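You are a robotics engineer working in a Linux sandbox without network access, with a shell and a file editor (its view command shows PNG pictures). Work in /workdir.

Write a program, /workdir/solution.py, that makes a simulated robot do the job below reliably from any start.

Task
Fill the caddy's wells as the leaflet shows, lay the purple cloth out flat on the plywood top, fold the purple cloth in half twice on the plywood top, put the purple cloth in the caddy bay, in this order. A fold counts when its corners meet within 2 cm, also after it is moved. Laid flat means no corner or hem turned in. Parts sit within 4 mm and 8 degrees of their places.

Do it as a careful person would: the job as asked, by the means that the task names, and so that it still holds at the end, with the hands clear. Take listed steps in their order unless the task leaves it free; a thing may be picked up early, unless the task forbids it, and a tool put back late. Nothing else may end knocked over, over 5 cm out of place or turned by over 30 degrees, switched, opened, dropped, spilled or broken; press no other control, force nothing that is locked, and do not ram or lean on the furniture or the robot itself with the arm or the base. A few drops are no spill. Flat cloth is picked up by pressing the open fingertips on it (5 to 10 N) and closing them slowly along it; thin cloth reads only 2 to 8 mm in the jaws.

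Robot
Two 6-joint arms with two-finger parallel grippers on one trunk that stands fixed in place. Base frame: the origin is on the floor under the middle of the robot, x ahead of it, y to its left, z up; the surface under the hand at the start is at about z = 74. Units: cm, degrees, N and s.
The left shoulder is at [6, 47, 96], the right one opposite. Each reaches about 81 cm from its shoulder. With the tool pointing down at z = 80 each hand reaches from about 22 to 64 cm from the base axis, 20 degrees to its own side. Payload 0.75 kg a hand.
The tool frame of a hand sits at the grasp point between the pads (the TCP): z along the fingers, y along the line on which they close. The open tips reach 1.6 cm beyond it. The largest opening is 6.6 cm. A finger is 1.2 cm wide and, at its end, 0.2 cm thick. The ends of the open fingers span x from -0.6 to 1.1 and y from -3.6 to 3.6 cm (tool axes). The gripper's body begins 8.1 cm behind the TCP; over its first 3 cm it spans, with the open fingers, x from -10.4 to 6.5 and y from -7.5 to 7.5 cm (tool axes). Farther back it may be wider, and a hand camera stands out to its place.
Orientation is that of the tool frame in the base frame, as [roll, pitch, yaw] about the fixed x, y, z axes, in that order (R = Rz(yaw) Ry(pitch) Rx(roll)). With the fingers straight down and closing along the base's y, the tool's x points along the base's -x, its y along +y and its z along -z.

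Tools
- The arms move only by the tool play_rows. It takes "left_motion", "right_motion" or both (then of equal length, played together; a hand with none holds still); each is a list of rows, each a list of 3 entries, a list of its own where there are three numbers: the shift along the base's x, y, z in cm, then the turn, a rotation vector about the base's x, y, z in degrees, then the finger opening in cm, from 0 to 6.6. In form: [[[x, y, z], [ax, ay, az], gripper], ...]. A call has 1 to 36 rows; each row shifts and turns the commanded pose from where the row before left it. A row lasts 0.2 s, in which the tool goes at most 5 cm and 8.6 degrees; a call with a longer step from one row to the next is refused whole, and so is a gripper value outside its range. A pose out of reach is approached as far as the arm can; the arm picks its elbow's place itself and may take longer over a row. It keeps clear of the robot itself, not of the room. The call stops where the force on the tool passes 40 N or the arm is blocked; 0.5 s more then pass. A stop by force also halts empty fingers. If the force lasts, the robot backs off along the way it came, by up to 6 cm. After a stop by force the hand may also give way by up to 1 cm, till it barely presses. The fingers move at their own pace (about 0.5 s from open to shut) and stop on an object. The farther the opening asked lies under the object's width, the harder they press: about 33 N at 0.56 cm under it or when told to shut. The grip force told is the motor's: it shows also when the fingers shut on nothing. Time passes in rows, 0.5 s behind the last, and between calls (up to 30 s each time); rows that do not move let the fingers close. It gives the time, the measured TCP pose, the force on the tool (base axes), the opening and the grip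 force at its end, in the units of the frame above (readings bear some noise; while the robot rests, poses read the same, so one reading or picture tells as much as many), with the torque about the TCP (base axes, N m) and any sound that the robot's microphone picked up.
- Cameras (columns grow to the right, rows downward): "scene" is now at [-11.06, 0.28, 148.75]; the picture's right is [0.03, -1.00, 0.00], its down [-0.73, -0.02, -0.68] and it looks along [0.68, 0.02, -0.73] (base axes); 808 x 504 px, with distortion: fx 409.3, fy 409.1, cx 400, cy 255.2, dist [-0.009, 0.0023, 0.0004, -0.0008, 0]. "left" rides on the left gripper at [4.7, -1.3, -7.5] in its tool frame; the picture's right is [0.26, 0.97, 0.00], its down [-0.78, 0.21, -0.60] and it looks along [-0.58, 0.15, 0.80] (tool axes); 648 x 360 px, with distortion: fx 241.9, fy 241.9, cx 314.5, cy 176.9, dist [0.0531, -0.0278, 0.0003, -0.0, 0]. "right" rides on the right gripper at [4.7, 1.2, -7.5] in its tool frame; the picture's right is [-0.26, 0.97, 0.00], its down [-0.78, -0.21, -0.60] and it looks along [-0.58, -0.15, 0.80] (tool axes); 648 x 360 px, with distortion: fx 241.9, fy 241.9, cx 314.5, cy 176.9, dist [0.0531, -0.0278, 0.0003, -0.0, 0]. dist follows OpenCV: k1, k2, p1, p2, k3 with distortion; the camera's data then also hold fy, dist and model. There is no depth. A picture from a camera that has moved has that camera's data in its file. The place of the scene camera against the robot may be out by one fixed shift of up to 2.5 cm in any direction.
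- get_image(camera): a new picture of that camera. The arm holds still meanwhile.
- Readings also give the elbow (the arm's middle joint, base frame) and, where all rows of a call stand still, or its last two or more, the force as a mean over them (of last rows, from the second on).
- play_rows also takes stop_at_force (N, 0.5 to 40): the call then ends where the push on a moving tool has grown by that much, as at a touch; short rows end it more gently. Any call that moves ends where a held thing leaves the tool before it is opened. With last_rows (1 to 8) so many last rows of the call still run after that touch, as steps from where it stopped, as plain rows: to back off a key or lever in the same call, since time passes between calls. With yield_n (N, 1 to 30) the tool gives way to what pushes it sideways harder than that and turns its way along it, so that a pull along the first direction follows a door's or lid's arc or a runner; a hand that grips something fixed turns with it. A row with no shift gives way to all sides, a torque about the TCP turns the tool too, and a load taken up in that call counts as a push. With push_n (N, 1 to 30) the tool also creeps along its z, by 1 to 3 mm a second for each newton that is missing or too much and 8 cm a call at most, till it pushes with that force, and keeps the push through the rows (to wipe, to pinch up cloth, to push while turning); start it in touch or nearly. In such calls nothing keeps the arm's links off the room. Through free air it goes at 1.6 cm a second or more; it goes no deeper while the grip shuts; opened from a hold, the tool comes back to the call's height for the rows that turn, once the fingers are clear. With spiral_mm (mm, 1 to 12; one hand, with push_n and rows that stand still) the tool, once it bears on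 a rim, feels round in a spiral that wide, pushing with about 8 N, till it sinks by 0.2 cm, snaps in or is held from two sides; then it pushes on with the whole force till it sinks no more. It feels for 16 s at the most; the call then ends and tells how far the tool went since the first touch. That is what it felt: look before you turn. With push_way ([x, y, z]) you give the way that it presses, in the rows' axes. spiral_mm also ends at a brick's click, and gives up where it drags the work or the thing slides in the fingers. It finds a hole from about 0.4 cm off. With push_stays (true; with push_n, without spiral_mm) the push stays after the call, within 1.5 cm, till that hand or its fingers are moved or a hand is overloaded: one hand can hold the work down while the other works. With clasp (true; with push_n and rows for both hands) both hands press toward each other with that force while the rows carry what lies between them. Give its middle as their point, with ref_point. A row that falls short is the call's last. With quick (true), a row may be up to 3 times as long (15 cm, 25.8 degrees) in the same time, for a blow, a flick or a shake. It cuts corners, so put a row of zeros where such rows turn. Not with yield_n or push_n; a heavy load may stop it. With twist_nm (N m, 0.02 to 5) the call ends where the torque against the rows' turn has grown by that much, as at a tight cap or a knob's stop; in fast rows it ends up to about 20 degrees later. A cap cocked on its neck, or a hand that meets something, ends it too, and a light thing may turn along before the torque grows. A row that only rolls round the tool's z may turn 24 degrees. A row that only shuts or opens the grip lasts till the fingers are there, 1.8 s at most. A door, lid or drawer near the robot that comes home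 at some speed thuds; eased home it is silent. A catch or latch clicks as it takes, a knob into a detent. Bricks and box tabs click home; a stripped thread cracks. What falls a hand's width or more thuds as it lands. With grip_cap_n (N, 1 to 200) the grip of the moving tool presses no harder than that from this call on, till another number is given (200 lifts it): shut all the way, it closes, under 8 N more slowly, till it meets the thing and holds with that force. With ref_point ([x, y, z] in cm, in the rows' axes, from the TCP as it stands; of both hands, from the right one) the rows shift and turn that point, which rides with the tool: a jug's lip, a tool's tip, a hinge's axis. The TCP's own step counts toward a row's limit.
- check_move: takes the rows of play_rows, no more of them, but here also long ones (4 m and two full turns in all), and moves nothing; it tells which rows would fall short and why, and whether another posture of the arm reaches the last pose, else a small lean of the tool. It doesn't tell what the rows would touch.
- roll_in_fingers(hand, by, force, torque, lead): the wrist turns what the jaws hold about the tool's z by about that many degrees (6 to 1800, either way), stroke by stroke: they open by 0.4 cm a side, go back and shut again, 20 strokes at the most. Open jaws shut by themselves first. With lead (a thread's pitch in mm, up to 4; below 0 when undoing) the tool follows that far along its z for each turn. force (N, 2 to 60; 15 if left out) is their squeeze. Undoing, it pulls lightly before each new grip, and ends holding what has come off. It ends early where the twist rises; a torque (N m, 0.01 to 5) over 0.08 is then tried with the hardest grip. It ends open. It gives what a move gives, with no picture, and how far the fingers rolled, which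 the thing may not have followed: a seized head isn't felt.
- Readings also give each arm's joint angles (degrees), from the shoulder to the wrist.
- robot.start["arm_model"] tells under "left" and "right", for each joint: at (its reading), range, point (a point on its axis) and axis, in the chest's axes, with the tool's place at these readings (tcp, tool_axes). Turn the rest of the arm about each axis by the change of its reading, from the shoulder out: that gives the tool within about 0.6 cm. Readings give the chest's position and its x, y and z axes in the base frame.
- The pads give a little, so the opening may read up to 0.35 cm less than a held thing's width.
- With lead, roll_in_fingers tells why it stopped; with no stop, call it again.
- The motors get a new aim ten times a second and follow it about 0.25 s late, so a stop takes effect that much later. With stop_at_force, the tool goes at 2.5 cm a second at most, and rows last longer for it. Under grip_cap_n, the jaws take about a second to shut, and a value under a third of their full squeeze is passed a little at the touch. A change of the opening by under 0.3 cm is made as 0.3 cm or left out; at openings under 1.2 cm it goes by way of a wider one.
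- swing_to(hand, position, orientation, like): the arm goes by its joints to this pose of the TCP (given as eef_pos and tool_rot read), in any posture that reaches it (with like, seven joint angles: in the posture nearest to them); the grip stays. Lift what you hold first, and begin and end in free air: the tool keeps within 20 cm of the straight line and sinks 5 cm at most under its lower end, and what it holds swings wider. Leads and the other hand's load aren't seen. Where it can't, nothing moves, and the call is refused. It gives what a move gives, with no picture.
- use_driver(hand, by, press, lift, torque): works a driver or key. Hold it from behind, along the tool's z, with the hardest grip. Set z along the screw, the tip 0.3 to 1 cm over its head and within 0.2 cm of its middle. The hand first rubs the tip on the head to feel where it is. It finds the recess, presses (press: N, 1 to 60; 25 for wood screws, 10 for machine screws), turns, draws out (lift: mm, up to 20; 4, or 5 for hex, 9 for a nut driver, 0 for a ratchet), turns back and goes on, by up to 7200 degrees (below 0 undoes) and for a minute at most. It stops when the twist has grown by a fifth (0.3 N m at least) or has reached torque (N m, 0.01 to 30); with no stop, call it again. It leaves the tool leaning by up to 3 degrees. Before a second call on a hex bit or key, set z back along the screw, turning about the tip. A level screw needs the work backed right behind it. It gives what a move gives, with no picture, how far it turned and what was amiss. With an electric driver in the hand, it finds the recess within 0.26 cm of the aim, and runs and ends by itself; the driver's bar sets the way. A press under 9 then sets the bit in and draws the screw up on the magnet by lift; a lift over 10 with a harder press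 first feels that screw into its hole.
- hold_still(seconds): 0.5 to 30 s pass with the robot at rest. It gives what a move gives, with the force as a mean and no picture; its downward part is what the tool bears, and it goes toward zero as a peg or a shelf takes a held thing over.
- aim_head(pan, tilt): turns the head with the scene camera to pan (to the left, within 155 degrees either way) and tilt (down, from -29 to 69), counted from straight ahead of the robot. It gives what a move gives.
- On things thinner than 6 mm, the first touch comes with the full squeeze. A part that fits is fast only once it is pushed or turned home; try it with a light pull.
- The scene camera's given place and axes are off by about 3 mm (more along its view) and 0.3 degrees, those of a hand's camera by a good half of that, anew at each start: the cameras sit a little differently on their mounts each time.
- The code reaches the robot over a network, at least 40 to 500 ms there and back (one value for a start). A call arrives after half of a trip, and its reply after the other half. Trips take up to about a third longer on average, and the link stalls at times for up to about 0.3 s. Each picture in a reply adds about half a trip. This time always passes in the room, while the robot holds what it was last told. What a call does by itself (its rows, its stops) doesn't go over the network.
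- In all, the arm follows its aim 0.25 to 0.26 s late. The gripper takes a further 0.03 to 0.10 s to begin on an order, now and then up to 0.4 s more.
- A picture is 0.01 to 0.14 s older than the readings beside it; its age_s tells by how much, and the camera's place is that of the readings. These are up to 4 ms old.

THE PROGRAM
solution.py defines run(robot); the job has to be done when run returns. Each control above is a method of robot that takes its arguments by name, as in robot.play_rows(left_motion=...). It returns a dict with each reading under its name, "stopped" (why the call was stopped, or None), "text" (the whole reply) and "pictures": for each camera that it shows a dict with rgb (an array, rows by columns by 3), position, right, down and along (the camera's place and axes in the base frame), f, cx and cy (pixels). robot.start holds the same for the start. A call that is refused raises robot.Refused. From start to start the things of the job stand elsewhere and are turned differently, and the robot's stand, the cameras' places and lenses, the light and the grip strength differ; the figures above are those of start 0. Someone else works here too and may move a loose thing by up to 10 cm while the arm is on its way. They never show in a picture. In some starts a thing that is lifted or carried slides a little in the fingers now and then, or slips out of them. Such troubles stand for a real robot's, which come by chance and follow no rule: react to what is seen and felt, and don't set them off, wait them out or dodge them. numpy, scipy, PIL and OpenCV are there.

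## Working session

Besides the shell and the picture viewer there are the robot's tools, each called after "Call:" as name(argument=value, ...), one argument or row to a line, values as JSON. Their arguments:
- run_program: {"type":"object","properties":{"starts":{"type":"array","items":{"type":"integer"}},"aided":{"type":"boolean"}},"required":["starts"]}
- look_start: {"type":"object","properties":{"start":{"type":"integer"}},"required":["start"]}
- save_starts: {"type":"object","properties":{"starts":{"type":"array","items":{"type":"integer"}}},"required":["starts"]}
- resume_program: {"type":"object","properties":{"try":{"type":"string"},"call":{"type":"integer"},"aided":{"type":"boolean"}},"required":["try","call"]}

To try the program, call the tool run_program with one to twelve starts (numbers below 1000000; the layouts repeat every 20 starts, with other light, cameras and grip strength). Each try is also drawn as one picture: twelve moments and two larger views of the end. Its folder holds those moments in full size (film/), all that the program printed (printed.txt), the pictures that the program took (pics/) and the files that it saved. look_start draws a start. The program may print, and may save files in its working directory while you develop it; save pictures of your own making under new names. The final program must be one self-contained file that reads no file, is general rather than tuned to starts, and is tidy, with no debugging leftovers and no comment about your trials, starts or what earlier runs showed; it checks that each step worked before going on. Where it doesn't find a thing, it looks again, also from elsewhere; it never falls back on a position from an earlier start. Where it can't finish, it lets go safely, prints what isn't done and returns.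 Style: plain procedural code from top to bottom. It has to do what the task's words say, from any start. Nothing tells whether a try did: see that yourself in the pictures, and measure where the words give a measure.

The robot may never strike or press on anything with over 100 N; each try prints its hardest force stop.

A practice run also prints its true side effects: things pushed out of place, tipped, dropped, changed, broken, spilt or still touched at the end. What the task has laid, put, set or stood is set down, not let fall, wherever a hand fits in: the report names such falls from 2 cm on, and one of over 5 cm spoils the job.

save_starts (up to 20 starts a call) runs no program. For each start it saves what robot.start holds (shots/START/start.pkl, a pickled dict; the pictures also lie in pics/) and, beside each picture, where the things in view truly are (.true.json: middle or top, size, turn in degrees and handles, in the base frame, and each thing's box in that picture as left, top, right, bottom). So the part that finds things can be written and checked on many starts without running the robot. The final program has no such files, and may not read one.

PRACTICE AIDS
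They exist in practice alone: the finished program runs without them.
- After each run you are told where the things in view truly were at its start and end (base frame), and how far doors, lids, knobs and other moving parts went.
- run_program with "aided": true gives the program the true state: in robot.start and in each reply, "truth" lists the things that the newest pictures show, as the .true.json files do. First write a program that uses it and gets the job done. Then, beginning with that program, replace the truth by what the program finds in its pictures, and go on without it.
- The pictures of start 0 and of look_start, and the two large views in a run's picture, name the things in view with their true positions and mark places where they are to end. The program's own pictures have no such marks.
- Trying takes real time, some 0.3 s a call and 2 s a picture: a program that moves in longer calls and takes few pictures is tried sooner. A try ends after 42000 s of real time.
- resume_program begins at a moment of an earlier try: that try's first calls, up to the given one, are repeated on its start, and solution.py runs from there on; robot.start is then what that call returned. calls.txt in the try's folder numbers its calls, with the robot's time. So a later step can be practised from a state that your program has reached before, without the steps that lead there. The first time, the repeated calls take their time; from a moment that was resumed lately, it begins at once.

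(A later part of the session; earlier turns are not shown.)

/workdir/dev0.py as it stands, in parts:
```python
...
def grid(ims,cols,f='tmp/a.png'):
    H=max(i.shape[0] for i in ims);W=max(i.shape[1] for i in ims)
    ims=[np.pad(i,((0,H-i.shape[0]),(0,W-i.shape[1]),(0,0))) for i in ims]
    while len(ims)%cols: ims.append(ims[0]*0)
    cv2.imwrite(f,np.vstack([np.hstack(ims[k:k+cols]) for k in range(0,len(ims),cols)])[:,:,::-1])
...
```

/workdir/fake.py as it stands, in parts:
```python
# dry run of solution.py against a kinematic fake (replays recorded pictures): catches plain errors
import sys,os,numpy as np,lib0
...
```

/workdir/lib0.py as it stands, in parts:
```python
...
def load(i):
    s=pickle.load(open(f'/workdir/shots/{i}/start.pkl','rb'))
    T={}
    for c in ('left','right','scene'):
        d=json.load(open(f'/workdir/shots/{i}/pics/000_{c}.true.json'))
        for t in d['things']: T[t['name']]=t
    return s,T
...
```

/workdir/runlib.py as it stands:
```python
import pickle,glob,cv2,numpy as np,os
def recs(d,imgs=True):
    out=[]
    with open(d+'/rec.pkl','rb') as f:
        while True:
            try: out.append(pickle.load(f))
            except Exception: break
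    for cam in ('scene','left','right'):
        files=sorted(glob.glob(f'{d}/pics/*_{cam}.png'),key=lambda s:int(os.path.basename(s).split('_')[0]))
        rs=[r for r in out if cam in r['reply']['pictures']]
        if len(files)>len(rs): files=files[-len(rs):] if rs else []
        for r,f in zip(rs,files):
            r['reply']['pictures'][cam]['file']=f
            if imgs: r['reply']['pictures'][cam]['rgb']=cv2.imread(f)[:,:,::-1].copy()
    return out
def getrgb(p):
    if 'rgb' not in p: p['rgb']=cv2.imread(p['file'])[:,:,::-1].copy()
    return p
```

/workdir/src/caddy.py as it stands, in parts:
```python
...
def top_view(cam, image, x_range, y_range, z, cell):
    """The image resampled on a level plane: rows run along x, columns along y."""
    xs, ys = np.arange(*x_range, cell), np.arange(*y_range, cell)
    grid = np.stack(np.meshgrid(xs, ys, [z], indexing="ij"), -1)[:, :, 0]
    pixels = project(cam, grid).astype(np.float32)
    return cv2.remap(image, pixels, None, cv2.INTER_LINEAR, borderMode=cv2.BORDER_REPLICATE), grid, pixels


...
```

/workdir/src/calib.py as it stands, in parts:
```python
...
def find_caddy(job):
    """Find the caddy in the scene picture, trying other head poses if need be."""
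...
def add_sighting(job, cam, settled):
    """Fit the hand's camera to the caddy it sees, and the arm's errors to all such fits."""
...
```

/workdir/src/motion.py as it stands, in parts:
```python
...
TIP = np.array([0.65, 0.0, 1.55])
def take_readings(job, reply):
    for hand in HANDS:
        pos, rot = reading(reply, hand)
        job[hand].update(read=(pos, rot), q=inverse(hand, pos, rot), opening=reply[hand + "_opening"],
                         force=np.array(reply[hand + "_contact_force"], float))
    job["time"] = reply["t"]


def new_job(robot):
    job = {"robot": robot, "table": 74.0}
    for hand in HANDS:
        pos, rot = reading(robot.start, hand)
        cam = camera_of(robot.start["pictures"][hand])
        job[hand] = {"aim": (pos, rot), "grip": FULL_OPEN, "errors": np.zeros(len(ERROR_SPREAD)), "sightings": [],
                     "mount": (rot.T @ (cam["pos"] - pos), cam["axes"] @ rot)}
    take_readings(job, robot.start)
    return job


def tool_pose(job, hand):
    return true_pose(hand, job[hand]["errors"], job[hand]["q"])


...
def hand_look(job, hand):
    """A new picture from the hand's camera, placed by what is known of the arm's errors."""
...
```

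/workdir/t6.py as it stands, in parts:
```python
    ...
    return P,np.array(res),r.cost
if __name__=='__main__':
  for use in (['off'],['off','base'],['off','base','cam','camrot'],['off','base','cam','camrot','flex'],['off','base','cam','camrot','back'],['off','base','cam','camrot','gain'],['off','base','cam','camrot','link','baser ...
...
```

View /workdir/tmp/a.png

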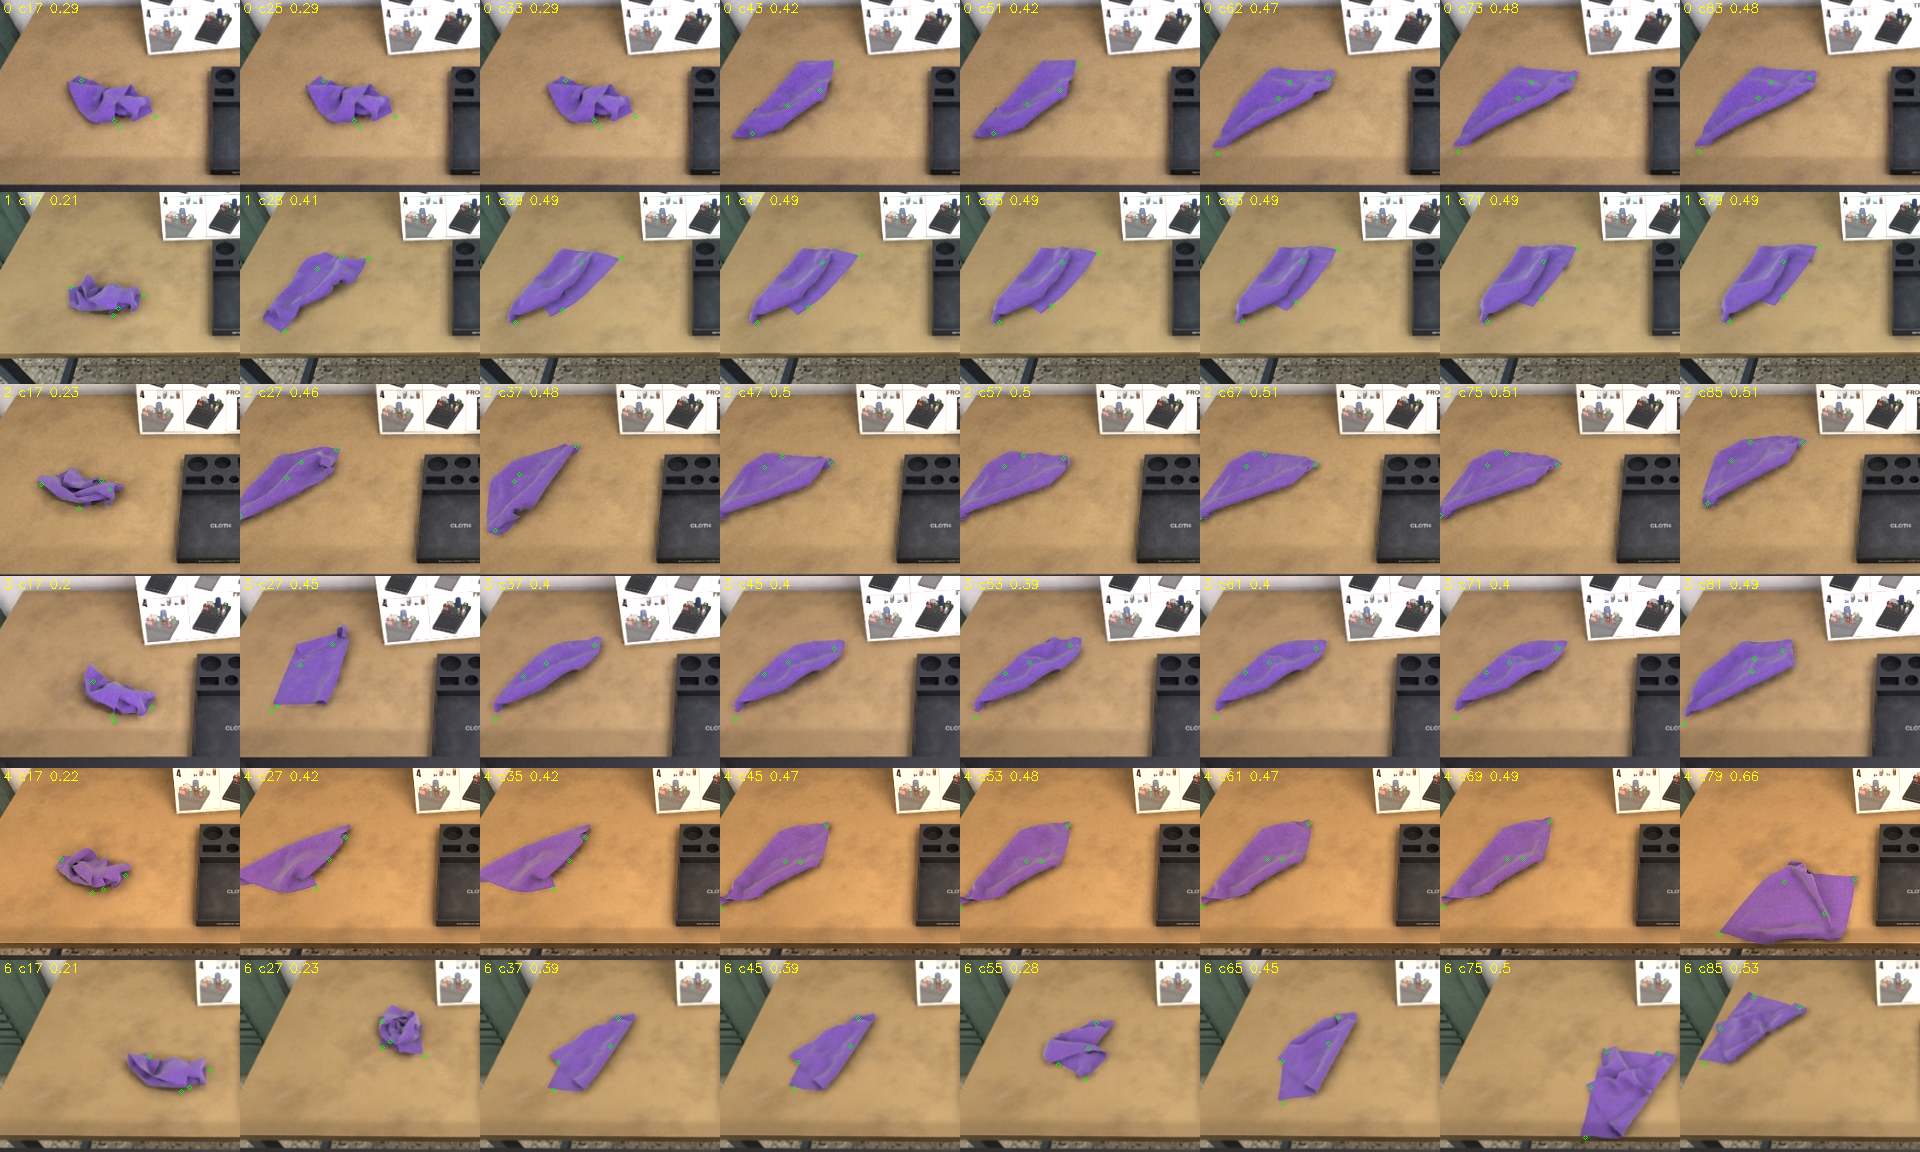

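```bash
cd /workdir && grep -h "pinch" runs/008_start*/log.txt | awk '{for(i=1;i<=NF;i++) if($i=="opening") o=$(i+1); else if($i=="dt") d=$(i+1); print o, d}' | sort | awk '{k=($1==0?"fail":($1<0.3?"single":"multi")) " " ($2>6?"slow":"fast"); c[k]++} END{for(k in c) print k, c[k]}'; python3 - <<'E'
from dev0 import *
R=recs('runs/008_start1',False)
for i in (31,32,33,42,43,44):
    r=R[i];print(i,r['name'],{k:(v if 'motion' not in k else len(v)) for k,v in r['args'].items()},r['t']);print(r['reply']['text'][:700]);print()
E
```

```text
multi slow 14
multi fast 11
fail slow 25
single slow 2
fail fast 17
single fast 17
31 play_rows {'left_motion': 5} 51.0
t: 51.0
left_eef_pos: [61.02, 28.35, 75.7]
left_tool_rot: [178.0, -0.5, 138.9]
left_contact_force: [-18.3, 6.6, 11.9]
left_ft_torque: [0.07, 0.3, 0.06]
left_opening: 3.18
left_gripper_force: 0.0
left_joint angles: [19.4, 62.5, 0.0, 44.7, -2.2, 72.5, -21.0]
left_elbow: [33.7, 37.2, 104.59]
right_eef_pos: [28.02, -62.09, 106.14]
right_tool_rot: [-179.9, -0.3, -180.0]
right_contact_force: [2.3, -0.5, -0.1]
right_ft_torque: [-0.02, -0.03, 0.02]
right_opening: 6.61
right_gripper_force: 0.0
right_joint angles: [-34.2, -17.3, 0.0, 107.8, -0.3, 89.7, -34.3]
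right_elbow: [3.32, -45.18, 126.41]
left joints allow a turn about the tool's z of: [150.0, -190.0]
chest position: [-0.03, -0.02, 95.99]
chest 

32 play_rows {'push_n': 6, 'push_way': [0, 0, -1], 'left_motion': 2} 52.0
t: 52.0
left_eef_pos: [61.05, 28.34, 75.7]
left_tool_rot: [178.0, -0.5, 138.9]
left_contact_force: [-19.3, 7.0, 9.8]
left_mean force: [-19.3, 6.57, 10.53]
left_ft_torque: [0.04, 0.1, 0.02]
left_opening: 3.18
left_gripper_force: 0.2
left_joint angles: [19.4, 62.5, 0.0, 44.7, -2.2, 72.5, -21.0]
left_elbow: [33.7, 37.2, 104.59]
right_eef_pos: [28.02, -62.09, 106.15]
right_tool_rot: [-179.9, -0.3, -180.0]
right_contact_force: [1.9, -1.1, 0.2]
right_mean force: [1.82, -1.17, -0.01]
right_ft_torque: [0.0, -0.02, 0.0]
right_opening: 6.61
right_gripper_force: 0.1
right_joint angles: [-34.2, -17.3, 0.0, 107.8, -0.3, 89.7, -34.3]
right_elbow: [3.32, -45.18, 126.41]
left joints allow a turn about the t

33 play_rows {'push_n': 6, 'push_way': [0, 0, -1], 'left_motion': 5} 54.2
t: 54.2
left_eef_pos: [61.28, 28.35, 75.73]
left_tool_rot: [177.7, -0.4, 139.0]
left_contact_force: [-19.6, 7.0, 10.3]
left_mean force: [-14.68, 5.47, 9.64]
left_ft_torque: [-0.19, -0.16, 0.0]
left_opening: 0.17
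left_gripper_force: 32.7
left_joint angles: [19.4, 63.0, 0.0, 43.7, -2.4, 72.8, -20.9]
left_elbow: [33.81, 37.2, 104.3]
right_eef_pos: [28.02, -62.09, 106.15]
right_tool_rot: [-179.9, -0.3, -180.0]
right_contact_force: [1.3, -0.9, -0.6]
right_mean force: [1.48, -0.89, -0.14]
right_ft_torque: [0.02, -0.01, 0.03]
right_opening: 6.61
right_gripper_force: 0.0
right_joint angles: [-34.2, -17.3, 0.0, 107.8, -0.3, 89.7, -34.3]
right_elbow: [3.32, -45.18, 126.41]
left joints allow a turn abo

42 play_rows {'left_motion': 5} 77.1
t: 77.1
left_eef_pos: [61.43, 24.98, 75.74]
left_tool_rot: [178.7, 6.8, 113.3]
left_contact_force: [-18.1, 7.1, 12.6]
left_ft_torque: [0.19, 0.34, -0.01]
left_opening: 3.15
left_gripper_force: 0.1
left_joint angles: [20.3, 61.6, 0.0, 46.8, 4.4, 66.1, -47.9]
left_elbow: [33.4, 36.9, 105.02]
right_eef_pos: [28.01, -62.08, 106.16]
right_tool_rot: [-179.8, -0.2, 180.0]
right_contact_force: [3.2, -1.0, 2.4]
right_ft_torque: [0.07, 0.21, 0.0]
right_opening: 6.61
right_gripper_force: 0.1
right_joint angles: [-34.2, -17.4, 0.0, 107.9, -0.3, 89.6, -34.3]
right_elbow: [3.32, -45.18, 126.41]
left joints allow a turn about the tool's z of: [120.0, -220.0]
chest position: [-0.03, -0.02, 95.99]
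chest axes

43 play_rows {'push_n': 6, 'push_way': [0, 0, -1], 'left_motion': 2} 78.1
t: 78.1
left_eef_pos: [61.45, 24.97, 75.74]
left_tool_rot: [178.7, 6.8, 113.2]
left_contact_force: [-8.3, 3.5, 10.6]
left_mean force: [-13.92, 5.23, 11.02]
left_ft_torque: [0.18, 0.35, 0.02]
left_opening: 3.15
left_gripper_force: 0.1
left_joint angles: [20.3, 61.6, 0.0, 46.8, 4.4, 66.0, -48.0]
left_elbow: [33.38, 36.8, 105.0]
right_eef_pos: [28.01, -62.08, 106.16]
right_tool_rot: [-179.8, -0.2, 180.0]
right_contact_force: [3.1, -2.7, 3.0]
right_mean force: [2.9, -1.75, 2.24]
right_ft_torque: [0.14, 0.23, 0.0]
right_opening: 6.61
right_gripper_force: 0.1
right_joint angles: [-34.2, -17.4, 0.0, 107.9, -0.3, 89.6, -34.3]
right_elbow: [3.32, -45.18, 126.41]
left joints allow a turn about the too

44 play_rows {'push_n': 6, 'push_way': [0, 0, -1], 'left_motion': 5} 85.0
t: 85.0
left_eef_pos: [61.64, 24.96, 75.74]
left_tool_rot: [178.3, 6.9, 113.3]
left_contact_force: [-12.7, 5.0, 9.6]
left_mean force: [-10.42, 4.15, 9.87]
left_ft_torque: [-0.01, 0.09, 0.07]
left_opening: 0.0
left_gripper_force: 12.6
left_joint angles: [20.3, 61.7, 0.0, 46.5, 4.2, 65.8, -47.8]
left_elbow: [33.38, 36.8, 105.0]
right_eef_pos: [28.0, -62.07, 106.14]
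right_tool_rot: [-179.8, -0.2, 180.0]
right_contact_force: [2.5, -1.8, 1.5]
right_mean force: [2.29, -1.56, 1.59]
right_ft_torque: [0.06, 0.18, 0.01]
right_opening: 6.61
right_gripper_force: 0.0
right_joint angles: [-34.2, -17.4, 0.0, 108.0, -0.2, 89.5, -34.3]
right_elbow: [3.31, -45.1, 126.4]
left joints allow a turn about the tool
```

```bash
cd /workdir && cat dev0.py | head -60; cat > pv.py <<'E'
# pv.py run : pinch views. top view of last hand picture with fingertips
from dev0 import *
import glob
def replay_job(R):
    class Rb: pass
    rb=Rb();rb.start=R[0]['reply'];[getrgb(p) for p in rb.start['pictures'].values()]
    job=new_job(rb)
    return job
def calibrated(d,hand='left',n=6):
    f='tmp/cal_%s_%s.pkl'%(d,hand)
    R=recs('runs/'+d,False)
    if os.path.exists(f): return R,pickle.load(open(f,'rb'))
    job=replay_job(R)
    class Rb:
        def aim_head(s,**k): return R[0]['reply']
        def get_image(s,camera):
            r=L[camera].pop(0);getrgb(r['pictures'][camera]);return r
    L={c:[r['reply'] for r in R[1:] if c in r['reply']['pictures']] for c in ('scene','left','right')}
    job['robot']=Rb();find_caddy(job)
    for k in range(n): add_sighting(job,hand_look(job,hand),len(job[hand]['sightings'])>=3)
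    del job['robot'];pickle.dump(job,open(f,'wb'));return R,job
def hand_cam(job,r,hand='left'):
    class Rb:
        def get_image(s,camera): getrgb(r['reply']['pictures'][camera]);return r['reply']
    job['robot']=Rb();job[hand]['opening']=6.6;return hand_look(job,hand)
if __name__=='__main__':
    tiles={}
    for d in sorted(glob.glob('runs/%s_start*'%sys.argv[1])):
        d=d[5:];R,job=calibrated(d);last=None
        for i,r in enumerate(R):
            if 'left' in r['reply']['pictures']: last=r
            if 'push_n' in r['args'] and r['args']['left_motion'][-1][2]==0:
                cam=hand_cam(job,last);take_readings(job,R[i-1]['reply']);pos,rot=tool_pose(job,'left');op=job['left']['opening']
                tips=[pos+rot@(TIP+[0,s*op/2,0]) for s in (-1,1)];m=np.mean(tips,0)
                im,_,_=top_view(cam,cam['rgb'],(m[0]-6,m[0]+6),(m[1]-6,m[1]+6),74.2,0.075);im=np.ascontiguousarray(im[:160,:160])
                im=np.clip(im*(130/max(im.mean(),1)),0,255).astype(np.uint8)
                for s in (-1,1):
                    a,b=[(pos+rot@(TIP+[k*.5,s*op/2,0])-m)[[1,0]]/0.075+80 for k in (-1,1)]
                    cv2.line(im,tuple(a.astype(int).tolist()),tuple(b.astype(int).tolist()),(255,255,0) if tips[(s+1)//2][2]<m[2] else (0,255,255),2)
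                im=np.ascontiguousarray(im[::-1,::-1]);o=r['reply']['left_opening'];dt=r['t']-R[i-1]['t']
                roll=np.degrees(np.arcsin(rot[2,1]));pitch=np.degrees(np.arcsin(rot[2,0]))
                cv2.putText(im,'%s:%d o%.2f t%.1f'%(d[9:],i,o,dt),(2,11),0,.4,(255,255,255),1);cv2.putText(im,'r%.1f p%.0f z%.2f'%(roll,pitch,m[2]-74),(2,154),0,.4,(255,255,255),1)
                tiles.setdefault(o<0.08,[]).append(im)
    out=[]
    for k in tiles:
        out+=tiles[k]
        while len(out)%11: out.append(out[0]*0)
    grid(out,11)
E
python3 pv.py 008 2>&1 | tail -3
```

```text
import time,types,sys,lib0,pickle
from runlib import *
for _f in open('/workdir/src/ORDER').read().split(): exec(compile(open(f'/workdir/src/{_f}.py').read(),_f+'.py','exec'))
np.set_printoptions(precision=2,suppress=True,linewidth=200)
def note(*a): pass
def grid(ims,cols,f='tmp/a.png'):
    H=max(i.shape[0] for i in ims);W=max(i.shape[1] for i in ims)
    ims=[np.pad(i,((0,H-i.shape[0]),(0,W-i.shape[1]),(0,0))) for i in ims]
    while len(ims)%cols: ims.append(ims[0]*0)
    cv2.imwrite(f,np.vstack([np.hstack(ims[k:k+cols]) for k in range(0,len(ims),cols)])[:,:,::-1])
def cloth_tile(cam,t,label,size=260,half=24,shift=0):
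    o=outline_of(cam,74.3)
    if o is None: return np.zeros((size,size,3),np.uint8)
    c=(o.max(0)+o.min(0))/2;cell=2*half/size
    im=top_view(cam,cam['rgb'],(c[0]-half,c[0]+half-cell/2),(c[1]-half,c[1]+half-cell/2),74.3,cell)[0][::-1,::-1].copy()
    im=np.clip(im*(150/max(np.percentile(im.mean(2),80),1)),0,255).astype(np.uint8)
    px=lambda p:tuple(int(round(v)) for v in (size-1-(p[1]-c[1]+half)/cell,size-1-(p[0]-c[0]+half)/cell))
    for p in o[::4]: cv2.circle(im,px(p),0,(255,255,255),-1)
    for k in tips_of(o):
        cv2.line(im,px(k['xy']),px(k['xy']+direction(k['inward'])*2),(255,0,0),1);cv2.putText(im,'%d'%k['angle'],px(k['xy']-direction(k['inward'])*2+[-.5,1.5]),0,.33,(0,0,0),1)
    if t:
        for j,p in enumerate(np.array(t['own_corners'])+shift): cv2.circle(im,px(p),3,(0,255,0),1)
    cv2.putText(im,'%s %.2f/%s'%(label,area_of(o)/784,t['lies_open'] if t else ''),(3,12),0,.42,(255,255,0),1)
    return im
def cloth_of(r):
    t=[t for t in r['reply'].get('truth',[]) if t['name']=='purple cloth'];return t[0] if t else None
def square_tile(cam,t,label,size=260,half=26):
    o=outline_of(cam,74.3)
    im=cloth_tile(cam,t,label,size,half)
    if o is None: return im
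    c=(o.max(0)+o.min(0))/2;cell=2*half/size
    px=lambda p:tuple(int(round(v)) for v in (size-1-(p[1]-c[1]+half)/cell,size-1-(p[0]-c[0]+half)/cell))
    m,yaw,sc=fit_square(o)
    cv2.polylines(im,[np.array([px(p) for p in box_corners(m,yaw,(28,28))])],True,(0,255,255),1)
    G=gaps_of(o,m,yaw)
    cv2.putText(im,'%.0f %s'%(sc,[round(g['depth'],1) for g in G[:4]]),(3,size-5),0,.42,(0,0,0),1)
    return im
```

View /workdir/tmp/a.png

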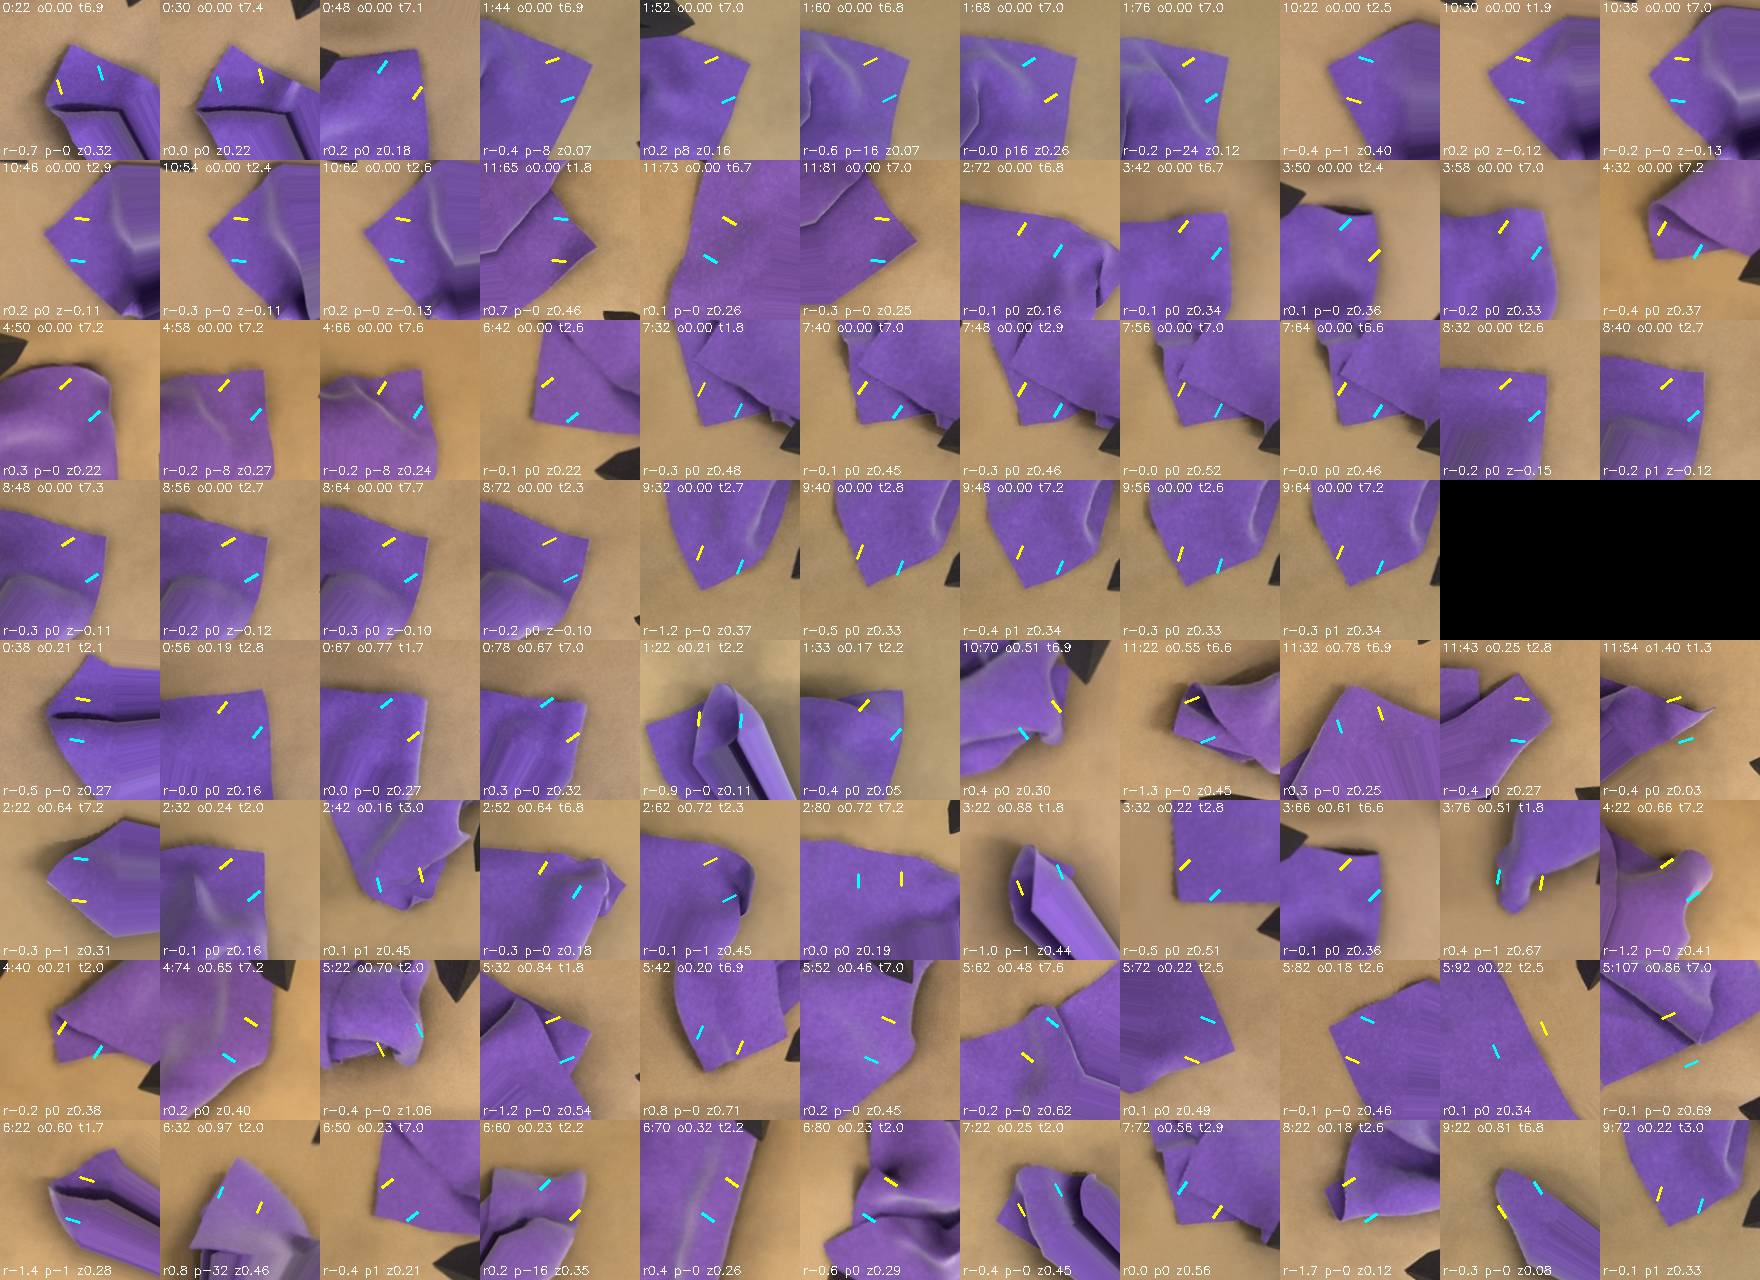

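```bash
cd /workdir && python3 - <<'E'
from dev0 import *
import glob
for run in ('006','007'):
  for d in sorted(glob.glob('runs/%s_start*'%run)):
    R=recs(d,False);out=[]
    for i,r in enumerate(R):
        for h in ('left','right'):
            m=r['args'].get(h+'_motion')
            if m and m[-1][2]==0 and R[i-1]['reply'].get(h+'_opening',0)>2 and ('push_n' in r['args']):
                out.append('%.1f/%d/%sN>%.2f(%.1fs)'%(R[i-1]['reply'][h+'_opening'],len(m),r['args']['push_n'],r['reply'][h+'_opening'],r['t']-R[i-1]['t']))
    print(d[5:],' '.join(out))
R=recs('runs/008_start1',False)
print(R[44]['reply']['text'][-900:]); print(R[44]['args'])
E
```

```text
006_start0 5.0/7/7N>0.26(12.4s) 4.0/7/7N>0.61(7.4s) 4.0/7/7N>0.64(8.3s) 4.0/7/7N>0.00(2.2s) 4.0/7/7N>0.00(2.4s)
006_start1 5.0/7/7N>0.17(7.0s) 3.9/7/7N>0.17(6.8s) 3.9/7/7N>0.73(7.1s) 4.0/7/7N>0.66(7.2s) 4.0/7/7N>0.17(2.4s)
006_start10 5.0/7/7N>0.21(7.9s) 4.0/7/7N>0.25(3.0s) 4.0/7/7N>0.00(2.1s) 4.0/7/7N>0.00(2.3s) 4.0/7/7N>0.00(2.3s)
006_start2 5.0/7/7N>0.00(2.6s) 5.0/7/7N>0.48(3.2s) 4.0/7/7N>0.80(3.6s) 4.0/7/7N>0.32(7.8s) 4.0/7/7N>0.16(2.8s) 3.9/7/7N>0.24(3.2s)
006_start3 5.0/7/7N>0.49(3.0s) 4.0/7/7N>0.87(7.6s) 4.0/7/7N>0.66(7.4s) 4.0/7/7N>0.18(2.4s) 4.0/7/7N>0.70(8.2s)
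006_start4 5.0/7/7N>0.23(7.6s) 4.0/7/7N>0.51(7.2s) 4.0/7/7N>0.00(7.2s) 4.0/7/7N>0.18(3.2s) 4.0/7/7N>0.65(7.6s)
006_start6 5.0/7/7N>0.26(7.6s) 4.0/7/7N>0.20(7.6s) 4.0/7/7N>0.38(3.0s) 3.9/7/7N>0.00(3.0s) 4.0/7/7N>0.00(2.1s)
006_start8 5.0/7/7N>0.76(12.7s) 3.9/7/7N>0.18(8.1s) 4.0/7/7N>0.86(7.4s) 4.0/7/7N>0.00(2.4s) 3.9/7/7N>0.00(3.4s)
007_start0 4.5/5/6N>0.30(3.2s) 3.1/5/6N>0.62(11.5s) 3.2/5/6N>0.21(2.7s) 3.2/5/6N>0.18(2.1s) 3.2/5/6N>0.00(2.0s) 3.2/5/6N>0.21(2.5s) 3.2/5/6N>0.00(3.1s)
007_start1 4.5/5/6N>0.17(7.0s) 3.2/5/6N>0.00(7.0s) 3.2/5/6N>0.32(1.8s) 3.1/5/6N>0.21(2.3s) 3.2/5/6N>0.00(1.7s) 3.1/5/6N>0.66(1.7s) 3.2/5/6N>0.17(2.1s)
007_start2 4.5/5/6N>1.00(2.2s) 3.2/5/6N>0.00(2.8s) 3.2/5/6N>0.24(2.7s) 3.2/5/6N>0.80(7.2s) 3.2/5/6N>0.00(1.9s) 3.3/5/6N>0.00(2.4s) 3.1/5/6N>0.00(2.6s)
007_start3 4.5/5/6N>0.21(2.2s) 3.1/5/6N>0.16(3.0s) 3.2/5/6N>0.20(2.4s) 3.2/5/6N>0.62(6.8s) 3.2/5/6N>0.21(1.8s) 3.2/5/6N>0.00(6.9s) 3.2/5/6N>0.23(2.2s)
007_start6 4.5/5/6N>0.24(7.0s) 3.1/5/6N>1.41(1.4s) 3.2/5/6N>0.23(2.4s) 3.2/5/6N>0.65(7.0s) 3.2/5/6N>0.16(1.8s) 3.2/5/6N>0.00(1.8s) 3.2/5/6N>0.00(1.8s)
007_start8 4.5/5/6N>0.36(7.2s) 3.2/5/6N>1.01(2.2s) 3.2/5/6N>0.29(6.9s) 3.2/5/6N>0.22(2.4s)
t: 85.0
left_eef_pos: [61.64, 24.96, 75.74]
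left_tool_rot: [178.3, 6.9, 113.3]
left_contact_force: [-12.7, 5.0, 9.6]
left_mean force: [-10.42, 4.15, 9.87]
left_ft_torque: [-0.01, 0.09, 0.07]
left_opening: 0.0
left_gripper_force: 12.6
left_joint angles: [20.3, 61.7, 0.0, 46.5, 4.2, 65.8, -47.8]
left_elbow: [33.38, 36.8, 105.0]
right_eef_pos: [28.0, -62.07, 106.14]
right_tool_rot: [-179.8, -0.2, 180.0]
right_contact_force: [2.5, -1.8, 1.5]
right_mean force: [2.29, -1.56, 1.59]
right_ft_torque: [0.06, 0.18, 0.01]
right_opening: 6.61
right_gripper_force: 0.0
right_joint angles: [-34.2, -17.4, 0.0, 108.0, -0.2, 89.5, -34.3]
right_elbow: [3.31, -45.1, 126.4]
left joints allow a turn about the tool's z of: [120.0, -220.0]
chest position: [-0.03, -0.01, 95.99]
chest axes: [[1.0, 0.0, 0.0002], [0.0, 1.0, 0.0], [-0.0002, 0.0, 1.0]]
head pan, tilt: [-0.1, 49.0]
{'push_n': 6, 'push_way': [0, 0, -1], 'left_motion': [[[0.0, 0.0, 0.0], [0.0, 0.0, 0.0], 2.4000000000000004], [[0.0, 0.0, 0.0], [0.0, 0.0, 0.0], 1.6], [[0.0, 0.0, 0.0], [0.0, 0.0, 0.0], 0.7999999999999998], [[0.0, 0.0, 0.0], [0.0, 0.0, 0.0], 0.0], [[0.0, 0.0, 0.0], [0.0, 0.0, 0.0], 0.0]]}
```

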